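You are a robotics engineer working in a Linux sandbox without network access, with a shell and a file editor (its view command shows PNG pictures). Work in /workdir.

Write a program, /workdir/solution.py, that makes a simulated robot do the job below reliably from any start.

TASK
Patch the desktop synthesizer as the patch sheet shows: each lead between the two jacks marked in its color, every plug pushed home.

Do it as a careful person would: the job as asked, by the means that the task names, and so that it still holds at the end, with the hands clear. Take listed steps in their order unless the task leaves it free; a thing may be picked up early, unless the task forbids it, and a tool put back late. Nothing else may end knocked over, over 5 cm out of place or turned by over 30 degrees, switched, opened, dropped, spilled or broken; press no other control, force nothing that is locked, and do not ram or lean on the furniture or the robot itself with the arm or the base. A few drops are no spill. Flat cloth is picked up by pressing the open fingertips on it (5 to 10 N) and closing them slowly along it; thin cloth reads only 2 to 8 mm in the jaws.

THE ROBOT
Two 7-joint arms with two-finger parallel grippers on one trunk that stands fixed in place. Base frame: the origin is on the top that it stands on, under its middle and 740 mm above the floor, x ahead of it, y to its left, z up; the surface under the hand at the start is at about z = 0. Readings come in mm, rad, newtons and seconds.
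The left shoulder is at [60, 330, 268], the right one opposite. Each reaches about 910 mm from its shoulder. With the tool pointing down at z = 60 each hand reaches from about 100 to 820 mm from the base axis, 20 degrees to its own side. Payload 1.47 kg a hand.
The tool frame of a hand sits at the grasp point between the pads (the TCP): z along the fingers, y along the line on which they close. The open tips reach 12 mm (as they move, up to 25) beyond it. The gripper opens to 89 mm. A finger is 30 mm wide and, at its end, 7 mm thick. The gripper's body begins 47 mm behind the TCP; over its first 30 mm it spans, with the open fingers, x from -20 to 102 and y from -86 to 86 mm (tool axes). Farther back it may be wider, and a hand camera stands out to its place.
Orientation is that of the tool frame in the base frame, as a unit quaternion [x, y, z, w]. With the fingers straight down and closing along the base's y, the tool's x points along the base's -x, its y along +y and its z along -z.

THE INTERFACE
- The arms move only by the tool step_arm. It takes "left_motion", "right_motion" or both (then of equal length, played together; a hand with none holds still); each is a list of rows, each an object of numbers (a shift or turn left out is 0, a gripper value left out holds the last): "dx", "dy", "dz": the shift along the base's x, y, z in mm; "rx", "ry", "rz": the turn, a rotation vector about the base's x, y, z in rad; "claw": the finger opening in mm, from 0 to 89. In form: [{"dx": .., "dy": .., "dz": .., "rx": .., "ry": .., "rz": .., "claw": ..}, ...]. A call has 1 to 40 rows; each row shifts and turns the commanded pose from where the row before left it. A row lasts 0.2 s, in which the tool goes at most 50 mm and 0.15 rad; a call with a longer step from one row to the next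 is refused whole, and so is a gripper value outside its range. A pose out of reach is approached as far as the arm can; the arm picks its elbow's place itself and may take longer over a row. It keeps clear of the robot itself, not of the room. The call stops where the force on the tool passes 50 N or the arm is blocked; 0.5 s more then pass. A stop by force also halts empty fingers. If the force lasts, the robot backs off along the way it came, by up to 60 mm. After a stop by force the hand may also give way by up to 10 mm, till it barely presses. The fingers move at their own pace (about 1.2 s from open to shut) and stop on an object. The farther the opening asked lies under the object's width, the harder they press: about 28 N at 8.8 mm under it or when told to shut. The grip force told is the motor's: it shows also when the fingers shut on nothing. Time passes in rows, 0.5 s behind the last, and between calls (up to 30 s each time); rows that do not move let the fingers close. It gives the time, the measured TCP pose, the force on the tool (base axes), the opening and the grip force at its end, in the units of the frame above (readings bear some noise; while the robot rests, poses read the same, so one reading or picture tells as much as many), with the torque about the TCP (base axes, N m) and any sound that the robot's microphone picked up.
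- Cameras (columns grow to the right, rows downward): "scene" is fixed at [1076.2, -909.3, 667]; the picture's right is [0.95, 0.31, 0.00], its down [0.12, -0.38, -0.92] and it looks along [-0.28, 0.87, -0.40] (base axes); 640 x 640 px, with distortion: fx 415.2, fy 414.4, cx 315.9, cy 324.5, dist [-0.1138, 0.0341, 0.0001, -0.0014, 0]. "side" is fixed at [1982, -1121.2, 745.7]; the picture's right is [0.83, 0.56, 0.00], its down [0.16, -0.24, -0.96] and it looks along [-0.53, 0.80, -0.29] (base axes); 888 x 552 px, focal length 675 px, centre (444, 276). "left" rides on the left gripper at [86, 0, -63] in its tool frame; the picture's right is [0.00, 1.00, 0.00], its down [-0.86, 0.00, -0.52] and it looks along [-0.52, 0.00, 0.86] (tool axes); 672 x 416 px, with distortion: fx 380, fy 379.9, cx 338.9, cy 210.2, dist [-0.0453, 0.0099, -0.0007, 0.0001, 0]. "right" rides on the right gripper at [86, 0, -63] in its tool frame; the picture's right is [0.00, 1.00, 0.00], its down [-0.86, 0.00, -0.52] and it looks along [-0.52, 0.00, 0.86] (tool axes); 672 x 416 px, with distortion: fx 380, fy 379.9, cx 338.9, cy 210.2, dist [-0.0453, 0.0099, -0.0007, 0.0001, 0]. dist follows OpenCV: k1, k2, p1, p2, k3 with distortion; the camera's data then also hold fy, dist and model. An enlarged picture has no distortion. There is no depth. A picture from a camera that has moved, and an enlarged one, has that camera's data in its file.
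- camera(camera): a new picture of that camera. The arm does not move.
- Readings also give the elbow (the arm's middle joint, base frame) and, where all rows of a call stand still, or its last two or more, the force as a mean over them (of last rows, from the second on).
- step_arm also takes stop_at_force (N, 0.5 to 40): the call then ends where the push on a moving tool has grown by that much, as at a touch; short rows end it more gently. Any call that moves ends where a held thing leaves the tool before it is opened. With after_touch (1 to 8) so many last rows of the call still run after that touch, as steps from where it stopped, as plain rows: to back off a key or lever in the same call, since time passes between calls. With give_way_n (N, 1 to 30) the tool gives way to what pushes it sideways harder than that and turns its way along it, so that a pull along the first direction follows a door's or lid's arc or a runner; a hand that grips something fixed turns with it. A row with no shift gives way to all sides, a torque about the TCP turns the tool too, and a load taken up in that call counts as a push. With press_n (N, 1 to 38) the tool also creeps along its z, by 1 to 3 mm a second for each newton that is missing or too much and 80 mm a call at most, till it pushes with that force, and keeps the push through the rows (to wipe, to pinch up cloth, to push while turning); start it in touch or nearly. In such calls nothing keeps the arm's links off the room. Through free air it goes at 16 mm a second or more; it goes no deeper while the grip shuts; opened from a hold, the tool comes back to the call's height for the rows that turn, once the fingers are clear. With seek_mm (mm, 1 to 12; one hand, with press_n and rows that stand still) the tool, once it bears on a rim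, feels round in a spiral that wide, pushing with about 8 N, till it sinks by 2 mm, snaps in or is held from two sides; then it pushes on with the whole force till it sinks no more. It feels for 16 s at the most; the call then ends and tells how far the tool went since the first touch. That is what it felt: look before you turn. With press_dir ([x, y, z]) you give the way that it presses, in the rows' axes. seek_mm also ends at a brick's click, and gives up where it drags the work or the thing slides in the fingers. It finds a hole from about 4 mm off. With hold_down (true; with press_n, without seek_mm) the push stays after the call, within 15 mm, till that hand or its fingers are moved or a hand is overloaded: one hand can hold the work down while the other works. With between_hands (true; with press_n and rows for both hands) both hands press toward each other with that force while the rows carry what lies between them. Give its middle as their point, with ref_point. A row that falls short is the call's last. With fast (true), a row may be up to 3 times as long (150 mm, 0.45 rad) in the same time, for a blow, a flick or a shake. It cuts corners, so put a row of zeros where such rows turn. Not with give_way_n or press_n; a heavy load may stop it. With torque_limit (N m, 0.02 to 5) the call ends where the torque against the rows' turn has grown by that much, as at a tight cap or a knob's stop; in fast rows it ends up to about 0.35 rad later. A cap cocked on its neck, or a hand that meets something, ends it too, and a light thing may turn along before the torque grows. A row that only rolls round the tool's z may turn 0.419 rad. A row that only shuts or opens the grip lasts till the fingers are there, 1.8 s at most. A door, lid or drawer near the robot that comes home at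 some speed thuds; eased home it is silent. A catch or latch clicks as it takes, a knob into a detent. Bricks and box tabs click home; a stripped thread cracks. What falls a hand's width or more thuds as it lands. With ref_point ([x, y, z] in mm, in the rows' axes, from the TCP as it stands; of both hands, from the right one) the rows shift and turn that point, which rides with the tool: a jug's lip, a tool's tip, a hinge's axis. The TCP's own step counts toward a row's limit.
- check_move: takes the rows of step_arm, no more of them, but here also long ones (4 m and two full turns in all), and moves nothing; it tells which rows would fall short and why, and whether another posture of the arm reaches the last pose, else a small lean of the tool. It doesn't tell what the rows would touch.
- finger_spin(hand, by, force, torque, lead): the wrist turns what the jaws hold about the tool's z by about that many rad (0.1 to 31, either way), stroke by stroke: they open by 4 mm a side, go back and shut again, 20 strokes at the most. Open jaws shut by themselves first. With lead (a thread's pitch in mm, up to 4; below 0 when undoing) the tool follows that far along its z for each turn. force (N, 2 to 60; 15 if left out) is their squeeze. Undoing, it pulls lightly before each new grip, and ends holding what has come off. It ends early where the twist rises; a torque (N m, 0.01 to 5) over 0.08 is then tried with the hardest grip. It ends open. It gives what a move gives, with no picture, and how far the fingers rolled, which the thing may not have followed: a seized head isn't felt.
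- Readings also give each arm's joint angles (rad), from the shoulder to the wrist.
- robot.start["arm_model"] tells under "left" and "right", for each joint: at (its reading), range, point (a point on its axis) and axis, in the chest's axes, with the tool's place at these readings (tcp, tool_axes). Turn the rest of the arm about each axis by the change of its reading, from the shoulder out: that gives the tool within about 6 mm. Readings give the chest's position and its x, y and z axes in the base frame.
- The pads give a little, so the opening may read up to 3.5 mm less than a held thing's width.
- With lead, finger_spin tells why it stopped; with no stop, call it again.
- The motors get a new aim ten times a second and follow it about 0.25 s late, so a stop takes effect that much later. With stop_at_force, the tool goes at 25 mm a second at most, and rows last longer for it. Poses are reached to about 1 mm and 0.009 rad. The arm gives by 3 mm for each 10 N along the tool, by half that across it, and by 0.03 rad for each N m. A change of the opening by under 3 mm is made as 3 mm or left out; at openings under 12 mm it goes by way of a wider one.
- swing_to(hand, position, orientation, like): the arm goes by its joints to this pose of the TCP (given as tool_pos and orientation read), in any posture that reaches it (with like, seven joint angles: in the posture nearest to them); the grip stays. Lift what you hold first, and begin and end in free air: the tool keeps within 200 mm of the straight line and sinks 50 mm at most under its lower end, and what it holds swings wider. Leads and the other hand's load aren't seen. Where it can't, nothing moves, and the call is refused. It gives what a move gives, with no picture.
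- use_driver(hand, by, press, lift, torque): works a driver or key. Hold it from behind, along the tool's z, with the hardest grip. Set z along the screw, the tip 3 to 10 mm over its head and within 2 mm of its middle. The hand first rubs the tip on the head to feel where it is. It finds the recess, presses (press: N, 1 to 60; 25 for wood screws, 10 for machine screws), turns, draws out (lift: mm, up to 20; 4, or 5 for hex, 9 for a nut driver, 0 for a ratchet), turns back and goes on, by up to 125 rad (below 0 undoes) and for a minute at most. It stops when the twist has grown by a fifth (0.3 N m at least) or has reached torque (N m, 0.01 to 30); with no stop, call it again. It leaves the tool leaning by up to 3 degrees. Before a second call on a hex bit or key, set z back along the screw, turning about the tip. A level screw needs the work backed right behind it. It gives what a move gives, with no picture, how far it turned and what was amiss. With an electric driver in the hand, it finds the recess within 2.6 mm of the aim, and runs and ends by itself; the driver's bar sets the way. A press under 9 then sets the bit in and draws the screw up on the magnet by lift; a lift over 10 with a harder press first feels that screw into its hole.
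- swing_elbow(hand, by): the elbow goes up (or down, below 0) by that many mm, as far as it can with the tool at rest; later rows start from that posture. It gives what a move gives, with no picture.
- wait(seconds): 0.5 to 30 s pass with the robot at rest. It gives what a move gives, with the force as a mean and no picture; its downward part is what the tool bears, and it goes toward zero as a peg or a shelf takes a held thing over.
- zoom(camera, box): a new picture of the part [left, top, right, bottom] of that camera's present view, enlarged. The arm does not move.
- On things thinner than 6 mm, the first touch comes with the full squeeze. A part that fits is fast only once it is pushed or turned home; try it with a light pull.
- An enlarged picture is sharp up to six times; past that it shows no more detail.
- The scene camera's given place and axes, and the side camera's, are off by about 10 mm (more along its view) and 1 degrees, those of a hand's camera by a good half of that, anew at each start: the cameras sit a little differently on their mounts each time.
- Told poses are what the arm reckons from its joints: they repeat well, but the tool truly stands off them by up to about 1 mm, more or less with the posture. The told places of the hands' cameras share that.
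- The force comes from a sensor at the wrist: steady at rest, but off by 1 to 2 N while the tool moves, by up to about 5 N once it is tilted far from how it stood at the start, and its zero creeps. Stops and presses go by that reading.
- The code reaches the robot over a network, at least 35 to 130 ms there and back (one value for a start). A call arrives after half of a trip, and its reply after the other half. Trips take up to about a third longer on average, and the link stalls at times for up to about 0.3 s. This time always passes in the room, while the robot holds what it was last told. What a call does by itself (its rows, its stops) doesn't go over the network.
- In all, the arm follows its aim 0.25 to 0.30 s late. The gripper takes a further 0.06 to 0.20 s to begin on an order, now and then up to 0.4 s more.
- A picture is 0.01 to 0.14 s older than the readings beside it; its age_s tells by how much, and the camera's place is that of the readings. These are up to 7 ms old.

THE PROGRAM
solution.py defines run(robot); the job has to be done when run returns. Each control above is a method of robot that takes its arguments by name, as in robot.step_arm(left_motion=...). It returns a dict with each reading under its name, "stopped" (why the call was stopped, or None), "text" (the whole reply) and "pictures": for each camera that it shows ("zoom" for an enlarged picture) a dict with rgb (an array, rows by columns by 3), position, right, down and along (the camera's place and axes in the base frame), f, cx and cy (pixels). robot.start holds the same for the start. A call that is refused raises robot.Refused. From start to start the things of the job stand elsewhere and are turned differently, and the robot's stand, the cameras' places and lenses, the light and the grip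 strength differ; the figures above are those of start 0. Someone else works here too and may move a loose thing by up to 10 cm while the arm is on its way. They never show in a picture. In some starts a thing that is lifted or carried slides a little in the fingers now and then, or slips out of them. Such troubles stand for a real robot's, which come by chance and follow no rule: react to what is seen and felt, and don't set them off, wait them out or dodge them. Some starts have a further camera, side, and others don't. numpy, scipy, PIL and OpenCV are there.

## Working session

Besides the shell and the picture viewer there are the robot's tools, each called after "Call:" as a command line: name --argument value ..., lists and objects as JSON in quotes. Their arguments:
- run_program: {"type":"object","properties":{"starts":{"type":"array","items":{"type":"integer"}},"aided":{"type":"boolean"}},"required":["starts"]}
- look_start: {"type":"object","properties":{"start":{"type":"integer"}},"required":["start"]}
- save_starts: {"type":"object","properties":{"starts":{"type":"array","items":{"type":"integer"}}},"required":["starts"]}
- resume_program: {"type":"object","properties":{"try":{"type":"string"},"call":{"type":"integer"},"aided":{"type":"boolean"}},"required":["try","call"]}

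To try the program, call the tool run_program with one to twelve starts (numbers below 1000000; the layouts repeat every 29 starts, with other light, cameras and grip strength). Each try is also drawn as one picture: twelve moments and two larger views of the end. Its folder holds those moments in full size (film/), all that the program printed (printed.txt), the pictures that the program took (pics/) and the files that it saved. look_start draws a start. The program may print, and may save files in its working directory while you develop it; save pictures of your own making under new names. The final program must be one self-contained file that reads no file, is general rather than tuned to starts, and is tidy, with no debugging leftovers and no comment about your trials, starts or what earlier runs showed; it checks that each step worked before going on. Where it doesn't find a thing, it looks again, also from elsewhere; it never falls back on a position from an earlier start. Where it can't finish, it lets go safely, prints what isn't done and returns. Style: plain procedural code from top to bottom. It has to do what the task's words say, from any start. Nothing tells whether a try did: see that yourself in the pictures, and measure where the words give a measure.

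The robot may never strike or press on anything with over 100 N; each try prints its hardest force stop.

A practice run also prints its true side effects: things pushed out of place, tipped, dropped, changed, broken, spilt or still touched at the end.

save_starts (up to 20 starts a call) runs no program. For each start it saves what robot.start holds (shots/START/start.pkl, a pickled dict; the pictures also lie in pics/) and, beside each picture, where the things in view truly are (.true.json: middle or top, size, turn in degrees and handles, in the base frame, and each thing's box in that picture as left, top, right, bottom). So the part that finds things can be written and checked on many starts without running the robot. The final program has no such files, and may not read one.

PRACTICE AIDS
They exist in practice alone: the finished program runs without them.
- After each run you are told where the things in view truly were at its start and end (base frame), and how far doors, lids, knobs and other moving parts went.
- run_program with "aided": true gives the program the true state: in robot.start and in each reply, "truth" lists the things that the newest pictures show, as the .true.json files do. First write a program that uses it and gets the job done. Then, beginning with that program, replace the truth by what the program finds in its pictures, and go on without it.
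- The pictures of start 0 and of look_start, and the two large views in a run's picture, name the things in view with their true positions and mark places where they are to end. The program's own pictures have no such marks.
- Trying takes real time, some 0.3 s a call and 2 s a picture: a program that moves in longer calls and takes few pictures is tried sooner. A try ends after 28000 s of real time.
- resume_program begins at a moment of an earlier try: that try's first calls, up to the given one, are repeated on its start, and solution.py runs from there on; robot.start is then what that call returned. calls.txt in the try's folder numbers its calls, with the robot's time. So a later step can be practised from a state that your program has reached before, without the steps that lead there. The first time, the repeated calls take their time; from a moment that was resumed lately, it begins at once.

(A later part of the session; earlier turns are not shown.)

```bash
cd /workdir && ls && wc -l src/* && ls runs 2>/dev/null | tail -5; ls -d */ 
```

```text
b.sh
d.sh
dev
hv.py
l.sh
ls.sh
mont.py
p.sh
pics
runs
shots
solution.py
src
start0
sv.py
tmp
v.py
   143 src/a_head.py
   154 src/b_arm.py
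   159 src/c_move.py
    86 src/d_cam.py
   114 src/e_synth.py
    74 src/f_sheet.py
    94 src/g_survey.py
   245 src/h_plug.py
   531 src/i_plan.py
   338 src/j_handle.py
   293 src/k_run.py
     9 src/setup_dev.py
  2240 total
034_start337
034_start338
034_start344
034_start345
034_start346
dev/
pics/
runs/
shots/
src/
start0/
tmp/
```

```bash
cd /workdir && cat src/a_head.py src/b_arm.py src/c_move.py src/d_cam.py
```

```text
"""Patch the desktop synthesizer as its patch sheet shows.

Lengths are in mm.  The synthesizer's frame has u along the modules and v toward its back.
"""
from collections import namedtuple
from itertools import combinations, product
from types import SimpleNamespace

import cv2
import numpy as np
from scipy.optimize import least_squares, linear_sum_assignment
from scipy.spatial.transform import Rotation

HANDS = ("left", "right")
UP = np.array([0.0, 0.0, 1.0])

# The synthesizer: eight modules side by side, with their jacks as (name, u, v).
MODULES = [("CLOCK", "HALF", None, "OUT"), ("STEPS", "CLOCK", "GATE", "PITCH"),
           ("VOICE", "PITCH", "PULSE", "RAMP"), ("SHAPER", "GATE", None, "OUT"),
           ("FILTER", "IN", "SWEEP", "OUT"), ("AMP", "IN", "LEVEL", "OUT"),
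           ("WOBBLE", "RATE", None, "OUT"), ("DELAY", "IN", None, "OUT")]
MODULE_RGB = np.array([(215, 210, 205), (30, 30, 32), (205, 170, 100), (215, 210, 205),
                       (135, 30, 30), (30, 30, 32), (30, 110, 120), (160, 180, 200)], float)
JACK_SLOTS = [(module, row) for module in range(8) for row in range(3) if MODULES[module][row + 1]]
JACK_NAMES = [MODULES[module][0] + " " + MODULES[module][row + 1] for module, row in JACK_SLOTS]
JACKS = np.array([(-200 + 54 * module + 22 * (row == 1), 8 - 32 * row, 0) for module, row in JACK_SLOTS], float)
SYNTH_HALF = np.array([225.0, 80.0])
PANEL_HEIGHT = 50.0
KNOB_V, KNOB_RADIUS, KNOB_HEIGHT = 41.0, 7.5, 12.0  # two on each module, 13 mm from its middle

# The sheet on its easel, and where on its face the panel is drawn.
SHEET_HALF_WIDTH, SHEET_DEPTH, SHEET_HEIGHT = 210.0, 156.0, 265.0
SHEET_LEAN = np.radians(60)
DRAWING_SCALE, DRAWING_MIDDLE = 0.921, 211.0

# The colours of dots and leads, as shares of the paper's white.
COLOURS = dict(red=(0.75, 0.13, 0.07), orange=(0.95, 0.49, 0.06), yellow=(0.98, 0.87, 0.07),
               green=(0.18, 0.70, 0.24), blue=(0.14, 0.38, 0.90), purple=(0.48, 0.20, 0.72),
               pink=(0.95, 0.49, 0.72), white=(1.0, 1.0, 1.0))
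UNMARKED = (0.13, 0.12, 0.10)
BACKGROUNDS = [(0.79, 0.67, 0.50), (0.79, 0.62, 0.38), (0.18, 0.18, 0.19), (0.1, 0.1, 0.1)]  # wood, its shade, felt, black

# A lead: a cable between two plugs.  A plug's point is where it is gripped, its axis points to its tip.
CABLE_LENGTH, TRACE_STEP, LEAST_HEIGHT = 250.0, 8.0, 6.0
BARREL_RADIUS, PIN_RADIUS, PIN_LENGTH, POINT_TO_TIP, POINT_TO_CABLE = 5.5, 1.75, 14.0, 27.0, 22.0
LOOSE_END_REACH, LOOSE_END_DIP = 215.0, np.radians(17)  # how the other plug lies when one is seated
HANGS_BEHIND, HANGS_BELOW = 65.0, 285.0  # where its tip hangs from the fingertips
BOARD_HEIGHT, BOARD_LENGTH, BOARD_MARGINS = 8.5, 370.0, (38.0, 13.0)  # beyond a plug's point, and beside it

# Points of the tool, and a held plug's tilt from the fingers' way: as picked (each with a cost), and once it stands.
FINGERTIPS, PINCH, PINCH_TO_TIP = np.array([0.0, 0.0, 25.0]), np.array([-11.0, 0.0, 22.0]), 32.0
GRIP_TILTS, UPRIGHT_TILT = ((np.radians(55), 0.0), (np.radians(66), 1.0)), np.radians(20)
ROLLS = (0.0, 0.3, -0.3, 0.6, -0.6)  # of a grip round the plug
JACK_YAWS = np.radians(np.arange(0, 360, 20))
HOPELESS = 8.0

# An arm as capsules (link, from, to, radius), for the right arm upright, from its shoulder.
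ARM_CAPSULES = [
    (0, (0, 0, -268), (0, 0, -240), 62), (0, (0, 0, -215), (0, 0, -110), 52), (1, (0, 0, -75), (0, 0, -35), 50),
    (1, (0, -18, 0), (0, 70, 0), 52), (2, (0, 72, 35), (0, 72, 100), 54), (2, (0, 35, 107), (0, -10, 115), 52),
    (3, (0, 0, 155), (0, 0, 200), 48), (3, (17, 0, 231), (35, 0, 262), 48), (3, (52, 25, 293), (52, -70, 293), 48),
    (4, (33, -78, 318), (-25, -78, 395), 46), (4, (-25, -39, 402), (-25, 0, 410), 46),
    (5, (-25, 0, 445), (-25, 0, 510), 45), (5, (-25, -35, 540), (-25, -70, 590), 38),
    (6, (-25, -65, 635), (-25, 35, 635), 42), (6, (-63, 0, 635), (-101, 0, 615), 42),
    (6, (-101, 0, 650), (-101, 0, 730), 44)]
# A nearly shut gripper with its camera, as spheres (x, y, z, radius) in the tool frame.
FINGER_SPHERES = [(x, y, z, 7.5) for x in (-7.5, 7.5) for y in (-11, 11) for z in (16, 3, -10)]
FINGER_SPHERES += [(x, y, 23.2, 1.5) for x in (-13.5, 13.5) for y in (-15, 15)]
GRIPPER_SPHERES = [(0, -18, -28, 17), (0, 18, -28, 17), (0, -22, -64, 26), (0, 22, -64, 26), (0, -18, -95, 32),
                   (0, 18, -95, 32), (0, 0, -130, 44), (-44, 0, -98, 26), (89, 0, -79, 22), (60, 0, -102, 13)]
MAST_SPHERES = [(0, 0, 30, 48)] + [(-105 * k / 22, 0, 35 * k, 26) for k in range(2, 22)] + [(-105, 0, 770, 65)]
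FOOT_RADIUS = 63.0
LINK_MARGIN, GRIPPER_MARGIN, LIMIT_MARGIN = 14.0, 4.0, 0.07
SELF_MARGIN, FINGER_SWEEP = 16.0, 10.0  # the robot keeps about this far from itself, and farther beside its fingers
CLUTTER_HEIGHT = 98.0
ARCH_HEIGHT, HOVER_HEIGHT = 190.0, 215.0
PARKED = np.array([0.8, -0.1, -1.7, 1.7, 0.1, 1.44, 0.0])  # high up and out to the arm's own side

SEARCH_PLACES = [(-300, -70), (300, -70), (0, -170), (0, 0), (-300, -280), (300, -280), (-450, 60), (450, 60)]  # u, v
ESCAPES = [(-30, 0), (-30, 0), (0, 35), (0, -70), (80, 35), (0, 40), (-40, -80), (-40, 40), (0, 0)]  # ahead, aside
PLAIN, FAINT = 0.65, 0.3  # how well a seated plug shows
OPENING = 19.0
FIRM_WIDTH = 10.75  # a narrower grip has only the barrel's upper side
LEAST_ON_PLUG, LEAST_ON_CABLE = 9.0, 1.0  # a narrower grip has lost it

Station = namedtuple("Station", "place yaw lean roll", defaults=[0.0, 0.0])  # the fingertips and the tool's angles
S = SimpleNamespace()  # what the program knows so far


class Setback(Exception):
    """A step did not work."""


# ---------------------------------------------------------------- geometry

def unit(v):
    return v / (np.linalg.norm(v, axis=-1, keepdims=True) + 1e-12)


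def turn(vector):
    return Rotation.from_rotvec(vector).as_matrix()


def heading(yaw):
    return np.stack([np.cos(yaw), np.sin(yaw), np.zeros_like(yaw, float)], -1)


def yaw_of(v):
    return np.arctan2(v[..., 1], v[..., 0])


def wrap(angle):
    return (angle + np.pi) % (2 * np.pi) - np.pi


def frame(origin, yaw):
    return SimpleNamespace(origin=np.array(origin, float), yaw=yaw, axes=turn(UP * yaw))


def to_base(f, points):
    return np.asarray(points, float) @ f.axes.T + f.origin


def to_frame(f, points):
    return (np.asarray(points, float) - f.origin) @ f.axes


def tool_axes(yaw, lean, roll=0.0):
    """Fingers down, camera toward yaw; a positive lean points the fingers toward the camera's side."""
    return Rotation.from_euler("ZXY", [yaw, roll, -lean]).as_matrix() * [1, -1, -1]


def between(start, end, step=20.0, step_angle=0.08):
    """Poses (position, axes) in even steps from start (left out) to end."""
    shift = end[0] - start[0]
    spin = Rotation.from_matrix(end[1] @ start[1].T).as_rotvec()
    n = int(max(1, np.ceil(np.linalg.norm(shift) / step), np.ceil(np.linalg.norm(spin) / step_angle)))
    return [(start[0] + shift * k / n, turn(spin * k / n) @ start[1]) for k in range(1, n + 1)]


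def shifted(pose, shift):
    return pose[0] + shift, pose[1]


# ---------------------------------------------------------------- arm model

def make_arm(start, hand):
    """The arm's joint axes and its covering spheres, for all joints at zero."""
    model = start["arm_model"][hand]
    chest_axes, chest = np.array(start["chest axes"], float), np.array(start["chest position"], float)
    arm = SimpleNamespace(hand=hand, limits=np.array(model["range"]),
                          points=np.array(model["point"]) @ chest_axes + chest,
                          axes=unit(np.array(model["axis"]) @ chest_axes))
    turns, shifts = link_frames(arm, -np.array(model["at"]))
    turns, shifts = turns[0], shifts[0]
    arm.points = np.einsum("kij,kj->ki", turns[:7], arm.points) + shifts[:7]
    arm.axes = np.einsum("kij,kj->ki", turns[:7], arm.axes)
    arm.tcp = turns[7] @ (np.array(model["tcp"]) @ chest_axes + chest) + shifts[7]
    arm.tool = Rotation.from_matrix(turns[7] @ (np.array(model["tool_axes"]) @ chest_axes).T).as_matrix()
    mirror = np.array([1, 1 if hand == "right" else -1, 1])
    spheres = []
    for link, a, b, radius in ARM_CAPSULES:
        count = int(np.ceil(np.linalg.norm(np.subtract(b, a)) / 40)) + 1
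        margin = LINK_MARGIN if link > 2 else GRIPPER_MARGIN
        spheres += [(link, *(arm.points[0] + mirror * p), radius, margin, 0) for p in np.linspace(a, b, count)]
    for group, margin in ((GRIPPER_SPHERES, GRIPPER_MARGIN), (FINGER_SPHERES, 0)):
        spheres += [(7, *(arm.tcp + arm.tool @ s[:3]), s[3], margin, FINGER_SWEEP * (s[1] != 0)) for s in group]
    spheres = np.array(spheres)
    arm.link, arm.centres = spheres[:, 0].astype(int), spheres[:, 1:4]
    arm.radius = spheres[:, 4]
    arm.padded, arm.shy = arm.radius + spheres[:, 5], arm.radius + spheres[:, 6] + SELF_MARGIN
    arm.moving = (arm.link > 1) | (np.linalg.norm((arm.centres - arm.points[0])[:, :2], axis=1) > 30)
    return arm


def link_frames(arm, q):
    """Turns and shifts of the base and the seven links, for each row of joint angles."""
    q = np.atleast_2d(q)
    cross = np.cross(np.eye(3), arm.axes[:, None])
    joint = (np.eye(3) + np.sin(q)[..., None, None] * cross + (1 - np.cos(q))[..., None, None] * (cross @ cross))
    turns, shifts = np.empty((len(q), 8, 3, 3)), np.zeros((len(q), 8, 3))
    turns[:, 0] = np.eye(3)
    for k in range(7):
        turns[:, k + 1] = turns[:, k] @ joint[:, k]
        shifts[:, k + 1] = shifts[:, k] + (turns[:, k] - turns[:, k + 1]) @ arm.points[k]
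    return turns, shifts


def tool_pose(arm, q):
    turns, shifts = link_frames(arm, q)
    return turns[0, 7] @ arm.tcp + shifts[0, 7], turns[0, 7] @ arm.tool


def solve_joints(arm, q, pose, rounds):
    """Least joint motion from each row of q to the pose; also tells which rows got there."""
    q = np.array(np.atleast_2d(q), float)
    for left in range(rounds, -1, -1):
        turns, shifts = link_frames(arm, q)
        tcp = turns[:, 7] @ arm.tcp + shifts[:, 7]
        spin = Rotation.from_matrix(pose[1] @ (turns[:, 7] @ arm.tool).transpose(0, 2, 1)).as_rotvec()
        error = np.c_[(pose[0] - tcp) / 300, spin]
        if left == 0 or np.abs(error).max() < 1e-3:
            return q, np.abs(error).max(1) < 4e-3
        axes = np.einsum("nkij,kj->nki", turns[:, :7], arm.axes)
        points = np.einsum("nkij,kj->nki", turns[:, :7], arm.points) + shifts[:, :7]
        jacobian = np.concatenate([np.cross(axes, tcp[:, None] - points) / 300, axes], 2)
        gram = jacobian.transpose(0, 2, 1) @ jacobian + 1e-4 * np.eye(6)
        step = (jacobian @ np.linalg.solve(gram, error[..., None]))[..., 0]
        step *= np.minimum(1, 0.35 / (np.abs(step).max(1, keepdims=True) + 1e-9))
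        q = np.clip(q + step, arm.limits[:, 0], arm.limits[:, 1])


def sphere_centres(arm, q):
    turns, shifts = link_frames(arm, q)
    return np.einsum("nkij,kj->nki", turns[:, arm.link], arm.centres) + shifts[:, arm.link]


def pair_distances(a, b):
    squares = (a ** 2).sum(-1)[..., :, None] + (b ** 2).sum(-1)[..., None, :] - 2 * a @ np.swapaxes(b, -1, -2)
    return np.sqrt(np.maximum(squares, 0))


def box_distance(points, low, high):
    outside = np.maximum(np.array(low) - points, points - np.array(high))
    return np.linalg.norm(np.maximum(outside, 0), axis=-1) + np.minimum(outside.max(-1), 0)


def sheet_distance(points):
    p = to_frame(S.sheet, points)
    face = p[..., 2] * np.cos(SHEET_LEAN) - p[..., 1] * np.sin(SHEET_LEAN)
    return np.maximum(face, box_distance(p, (-SHEET_HALF_WIDTH, -4, -50),
                                         (SHEET_HALF_WIDTH, SHEET_DEPTH, SHEET_HEIGHT))) - 6


def room_at(points):
    """Distance from points to the nearest thing that stands on the table."""
    posts = np.array(MAST_SPHERES, float)
    room = (pair_distances(points, posts[:, :3]) - posts[:, 3]).min(-1)
    if S.synth is not None:
        p = to_frame(S.synth, points)
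        room = np.minimum(room, box_distance(p, (*-SYNTH_HALF, -99), (*SYNTH_HALF, 0)))
        from_middle = np.abs(p[..., 0] + 189 - 54 * np.clip((p[..., 0] + 216) // 54, 0, 7))
        from_knob = np.hypot(from_middle - 13, p[..., 1] - KNOB_V) - KNOB_RADIUS
        room = np.minimum(room, np.maximum(from_knob, p[..., 2] - KNOB_HEIGHT) - 1)
        for jack in S.seated:
            room = np.minimum(room, box_distance(p, JACKS[jack], JACKS[jack] + 32 * UP) - 6.5)
    return room if S.sheet is None else np.minimum(room, sheet_distance(points))


def clearance(arm, q, other=None, floor=0.0):
    """Room left round the arm in each posture, with the other arm as it stands or in the posture given."""
    centres = sphere_centres(arm, q)[:, arm.moving]
    link, radius = arm.link[arm.moving], arm.radius[arm.moving]
    lowest = np.select([link == 7, link > 2], [floor, max(floor, CLUTTER_HEIGHT)], 0)
    room = np.minimum(centres[..., 2] - lowest, room_at(centres)) - arm.padded[arm.moving]
    other_arm = S.arms[other_hand(arm.hand)]
    others = sphere_centres(other_arm, joints(other_arm.hand) if other is None else other)[0]
    apart = (pair_distances(centres, others) - other_arm.radius - 4).min(-1)
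    far = link >= 5
    column = pair_distances(centres[:, far], arm.centres[~arm.moving]) - arm.radius[~arm.moving]
    apart[:, far] = np.minimum(apart[:, far], column.min(-1))
    for outer, inner in ((far, link <= 2), (link == 7, (link == 3) | (link == 4))):
        own = pair_distances(centres[:, outer], centres[:, inner]) - radius[inner]
        apart[:, outer] = np.minimum(apart[:, outer], own.min(-1))
    return np.minimum(room, apart - arm.shy[arm.moving]).min(1)


def limit_margin(arm, q):
    return np.minimum(q - arm.limits[:, 0], arm.limits[:, 1] - q).min(-1)


def first_guesses(arm, positions, count):
    """Postures to start solving from: count different ones for each run of positions."""
    seeds = np.random.default_rng(0).uniform([-1.3, -0.6, -1.3, 0.9, -0.8, 0.5, 0], [1.3, 1.0, 1.3, 2.7, 0.8, 2.0, 0], (count, 7))
    seeds[:, 6] = np.linspace(-2.6, 2.6, count)
    seeds = np.tile(seeds, (len(positions) // count, 1))
    seeds[:, 0] += yaw_of(positions - arm.points[0]) * np.sign(arm.axes[0, 2])
    return seeds


def postures(arm, pose, other=None, floor=0.0, count=48):
    """Clear, elbow-up postures that reach the pose, the roomiest first."""
    q, reached = solve_joints(arm, first_guesses(arm, np.tile(pose[0], (count, 1)), count), pose, 30)
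    q = q[reached & (limit_margin(arm, q) > 0.12) & (q[:, 5] > 0.2)]
    if len(q):
        q = q[clearance(arm, q, other, floor) > 0]
    return q[np.argsort(awkwardness(arm, q))] if len(q) else q


def awkwardness(arm, q):
    """Grows as the elbow hangs, the shoulder turns to the front, or a joint nears a limit or a singular pose."""
    turns, shifts = link_frames(arm, q)
    elbow = turns[:, 3] @ arm.points[3] + shifts[:, 3]
    return (np.interp(limit_margin(arm, q), (0, 0.15, 0.7), (4, 1.1, 0)) + (560 - elbow[:, 2]) / 300
            + np.maximum(0, 0.6 - np.abs(q[:, 5])) * 2 + 0.1 * q[:, 4] ** 2 + 0.03 * q[:, 2] ** 2
            + np.maximum(0, 0.3 - q[:, 0]) * 0.5)


# ---------------------------------------------------------------- moving

def other_hand(hand):
    return HANDS[hand == "left"]


def joints(hand):
    return np.array(S.reading[hand + "_joint angles"], float)


def pose_now(hand):
    return (np.array(S.reading[hand + "_tool_pos"], float),
            Rotation.from_quat(S.reading[hand + "_orientation"]).as_matrix())


def force_now(hand):
    return np.array(S.reading[hand + "_wrist_force"], float)


def ask(name, **arguments):
    """Call the robot, and keep in mind what it has heard."""
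    reply = getattr(S.robot, name)(**arguments)
    S.heard |= {sound for sound in ("snap", "pop") if sound in reply["text"].partition("heard")[2]}
    return reply


def command(name, **arguments):
    S.reading = ask(name, **arguments)
    return S.reading


def step_rows(hand, rows, **options):
    """Play rows; tells why they were stopped, or None."""
    for first in range(0, len(rows), 40):
        if command("step_arm", **{hand + "_motion": rows[first:first + 40]}, **options)["stopped"]:
            return S.reading["stopped"]
    return None


def set_grip(hand, opening):
    step_rows(hand, [{"claw": float(opening)}])


def rows_along(path):
    return [dict(zip(("dx", "dy", "dz", "rx", "ry", "rz"),
                     np.r_[b[0] - a[0], Rotation.from_matrix(b[1] @ a[1].T).as_rotvec()].tolist()))
            for a, b in zip(path, path[1:])]


def glide(hand, poses, step=25.0, **options):
    """Move the tool along straight lines through the poses; tells why it was stopped, or None."""
    path = [pose_now(hand)]
    for pose in poses:
        path += between(path[-1], pose, step, min(0.12, step / 150))
    return step_rows(hand, rows_along(path), **options)


def falls_short(hand, way, ends):
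    """Whether the robot itself finds that the hand would not follow the poses of the way and then those of its ends."""
    rows = rows_along([pose_now(hand), *way[::len(way) // 36 + 1], *ends])
    try:
        told = ask("check_move", **{hand + "_motion": rows})["text"]
    except S.robot.Refused:
        return False
    note_if("fall short" in told, "check", len(rows), told[-150:])
    return "fall short" in told


def find_route(arm, start, goal, floor, seed):
    """Joint postures from start to goal with clear straight moves between them (two random trees)."""
    ends = clearance(arm, [start, goal], floor=floor)
    least = min(0.0, ends.min() - 3)

    def clear(a, b):
        count = int(np.abs(b - a).max() / 0.04) + 2
        return clearance(arm, np.linspace(a, b, count), floor=floor).min() >= least

    if clear(start, goal):
        return [goal]
    random = np.random.default_rng(seed)
    low = np.maximum(np.minimum(start, goal) - 1.0, arm.limits[:, 0] + 0.1)
    high = np.minimum(np.maximum(start, goal) + 1.0, arm.limits[:, 1] - 0.1)
    trees = [[[start]], [[goal]]]
    for attempt in range(500):
        grown, met = trees[attempt % 2], trees[1 - attempt % 2]
        aim = random.uniform(low, high)
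        branch = min(grown, key=lambda b: np.linalg.norm(b[-1] - aim))
        node = branch[-1] + (aim - branch[-1]) * min(1, 0.7 / np.linalg.norm(aim - branch[-1]))
        if not clear(branch[-1], node):
            continue
        grown.append(branch + [node])
        facing = min(met, key=lambda b: np.linalg.norm(b[-1] - node))
        if clear(node, facing[-1]):
            route = (grown[-1] + facing[::-1])[::1 - 2 * (attempt % 2)]
            short, at = [], 0
            while at < len(route) - 1:
                at = next(k for k in range(len(route) - 1, at, -1) if k == at + 1 or clear(route[at], route[k]))
                short.append(route[at])
            return short
    return None


def swing(hand, goal):
    """One straight move of the joints, in pieces short enough for swing_to."""
    arm, start = S.arms[hand], joints(hand)
    pieces = int(np.ceil((np.abs(goal - start) / [0.35, 0.28, 0.4, 0.35, 0.5, 0.4, 0.7]).max()))
    for q in np.linspace(start, goal, pieces + 1)[1:]:
        if not (swing_piece(hand, q) or swing_piece(hand, (joints(hand) + q) / 2) and swing_piece(hand, q)):
            pose = tool_pose(arm, q)
            if glide(hand, [pose]) or np.linalg.norm(pose_now(hand)[0] - pose[0]) > 20:
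                raise Setback("the arm does not go that way")


def swing_piece(hand, q):
    """Tells whether the robot agreed to go to the posture."""
    position, axes = tool_pose(S.arms[hand], q)
    try:
        command("swing_to", hand=hand, position=position.tolist(),
                orientation=Rotation.from_matrix(axes).as_quat().tolist(), like=q.tolist())
    except S.robot.Refused:
        note("refused", (10 * joints(hand)).round(), (10 * q).round())
        return False
    if S.reading["stopped"]:
        raise Setback("a swing was stopped: " + S.reading["stopped"])
    return True


def travel(hand, goal, floor=None):
    """Take the empty hand through free air to a posture; the robot may choose another that reaches the same pose."""
    for seed in range(3):
        route = find_route(S.arms[hand], joints(hand), goal, floor or S.free_height, seed)
        if route is None:
            continue
        try:
            for q in route:
                swing(hand, q)
            if np.abs(joints(hand) - goal).max() < 0.35:
                return
        except Setback as setback:
            print("Trying another way:", setback)
    if len(between(pose_now(hand), tool_pose(S.arms[hand], goal))) > 1:
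        raise Setback("no free way for the %s arm" % hand)


def travel_to_pose(hand, pose, floor=None):
    """Take the empty hand to a pose in a comfortable posture near its present one; tells whether there is one."""
    arm = S.arms[hand]
    options = postures(arm, pose, floor=floor or S.free_height)
    if len(options):
        cost = awkwardness(arm, options) + 0.25 * np.linalg.norm(options - joints(hand), axis=1)
        travel(hand, options[cost.argmin()], floor)
    return len(options) > 0


def park(hand):
    if np.abs(joints(hand) - PARKED).max() > 0.35:
        travel(hand, PARKED)


# ---------------------------------------------------------------- cameras

CAMERA_IN_TOOL = np.array([86.0, 0.0, -63.0])
CAMERA_TILT = np.radians(31.1)
MOUNT_SPREAD = np.array([5, 5, 8, 0.009, 0.009, 0.009])  # how far a camera may sit from its told place
POSE_SPREAD = np.array([0.5, 0.5, 0.5, 0.0015, 0.0015, 0.0015])  # and the hand from its own


def make_view(hand, picture):
    """A picture without distortion, with the camera's told place."""
    rgb, f, centre = picture["rgb"], picture["f"], np.array([picture["cx"], picture["cy"]])
    if "dist" in picture:
        told = np.array([[f, 0, centre[0]], [0, picture["fy"], centre[1]], [0, 0, 1]])
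        square = np.array([[f, 0, centre[0]], [0, f, centre[1]], [0, 0, 1]])
        rgb = cv2.undistort(rgb, told, np.array(picture["dist"], float), None, square)
    axes = Rotation.from_matrix(np.c_[picture["right"], picture["down"], picture["along"]]).as_matrix()
    return SimpleNamespace(hand=hand, rgb=rgb, f=f, centre=centre, told=(np.array(picture["position"], float), axes),
                           tool=pose_now(hand))


def camera_pose(view, mount=None):
    """The camera's place, corrected by how it truly sits on its mount."""
    mount = S.mount[view.hand] if mount is None else mount
    position, axes = view.told
    return position + axes @ mount[:3], axes @ turn(mount[3:])


def project(view, points, mount=None):
    position, axes = camera_pose(view, mount)
    d = (np.asarray(points, float) - position) @ axes
    return view.centre + view.f * d[..., :2] / np.maximum(d[..., 2:], 1e-3)


def ray(view, pixel):
    position, axes = camera_pose(view)
    return position, unit(axes @ np.r_[(np.asarray(pixel) - view.centre) / view.f, 1])


def in_picture(view, points, border=0):
    pixels = project(view, points)
    return ((pixels >= border) & (pixels <= np.array(view.rgb.shape[1::-1]) - 1 - border)).all(-1)


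def sample(view, points, image=None):
    """The picture's values at a grid of points in space."""
    pixels = np.clip(project(view, points), -9999, 9999).astype(np.float32)
    return cv2.remap(view.rgb if image is None else image, pixels[..., 0], pixels[..., 1], cv2.INTER_LINEAR,
                     borderMode=cv2.BORDER_REPLICATE)


def grid(origin, across, along, half_across, half_along, pitch):
    """Points on a plane: columns run along 'across', rows along 'along'."""
    a = np.arange(-round(half_across / pitch), round(half_across / pitch) + 1) * pitch
    b = np.arange(-round(half_along / pitch), round(half_along / pitch) + 1) * pitch
    return origin + a[None, :, None] * across + b[:, None, None] * along


def look(hand):
    command("wait", seconds=0.5)
    view = make_view(hand, ask("camera", camera=hand)["pictures"][hand])
    S.lens[hand] = (view.f, view.centre, view.rgb.shape)
    return view


def look_closer(hand, points, border=12):
    """An enlarged picture of the part of the view that holds the points."""
    command("wait", seconds=0.5)
    f, centre, shape = S.lens[hand]
    position, axes = pose_now(hand)
    c, s = np.cos(CAMERA_TILT), np.sin(CAMERA_TILT)
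    view = SimpleNamespace(hand=hand, f=f, centre=centre,
                           told=(position + axes @ CAMERA_IN_TOOL, axes @ [[0, -c, -s], [1, 0, 0], [0, -s, c]]))
    pixels, size = project(view, points), np.array(shape[1::-1])
    low = np.clip(pixels.min(0) - border, 0, size - 60)
    high = np.clip(pixels.max(0) + border, low + 60, size)
    box = [int(x) for x in (*low, *high)]
    return make_view(hand, ask("zoom", camera=hand, box=box)["pictures"]["zoom"])


def viewpoint(target, yaw, slant, distance):
    """Tool pose whose camera stands toward yaw from the target and looks at it, slant away from straight down."""
    axes = tool_axes(yaw, CAMERA_TILT - slant)
    camera = target + distance * (np.sin(slant) * heading(yaw) + np.cos(slant) * UP)
    return camera - axes @ CAMERA_IN_TOOL, axes
```

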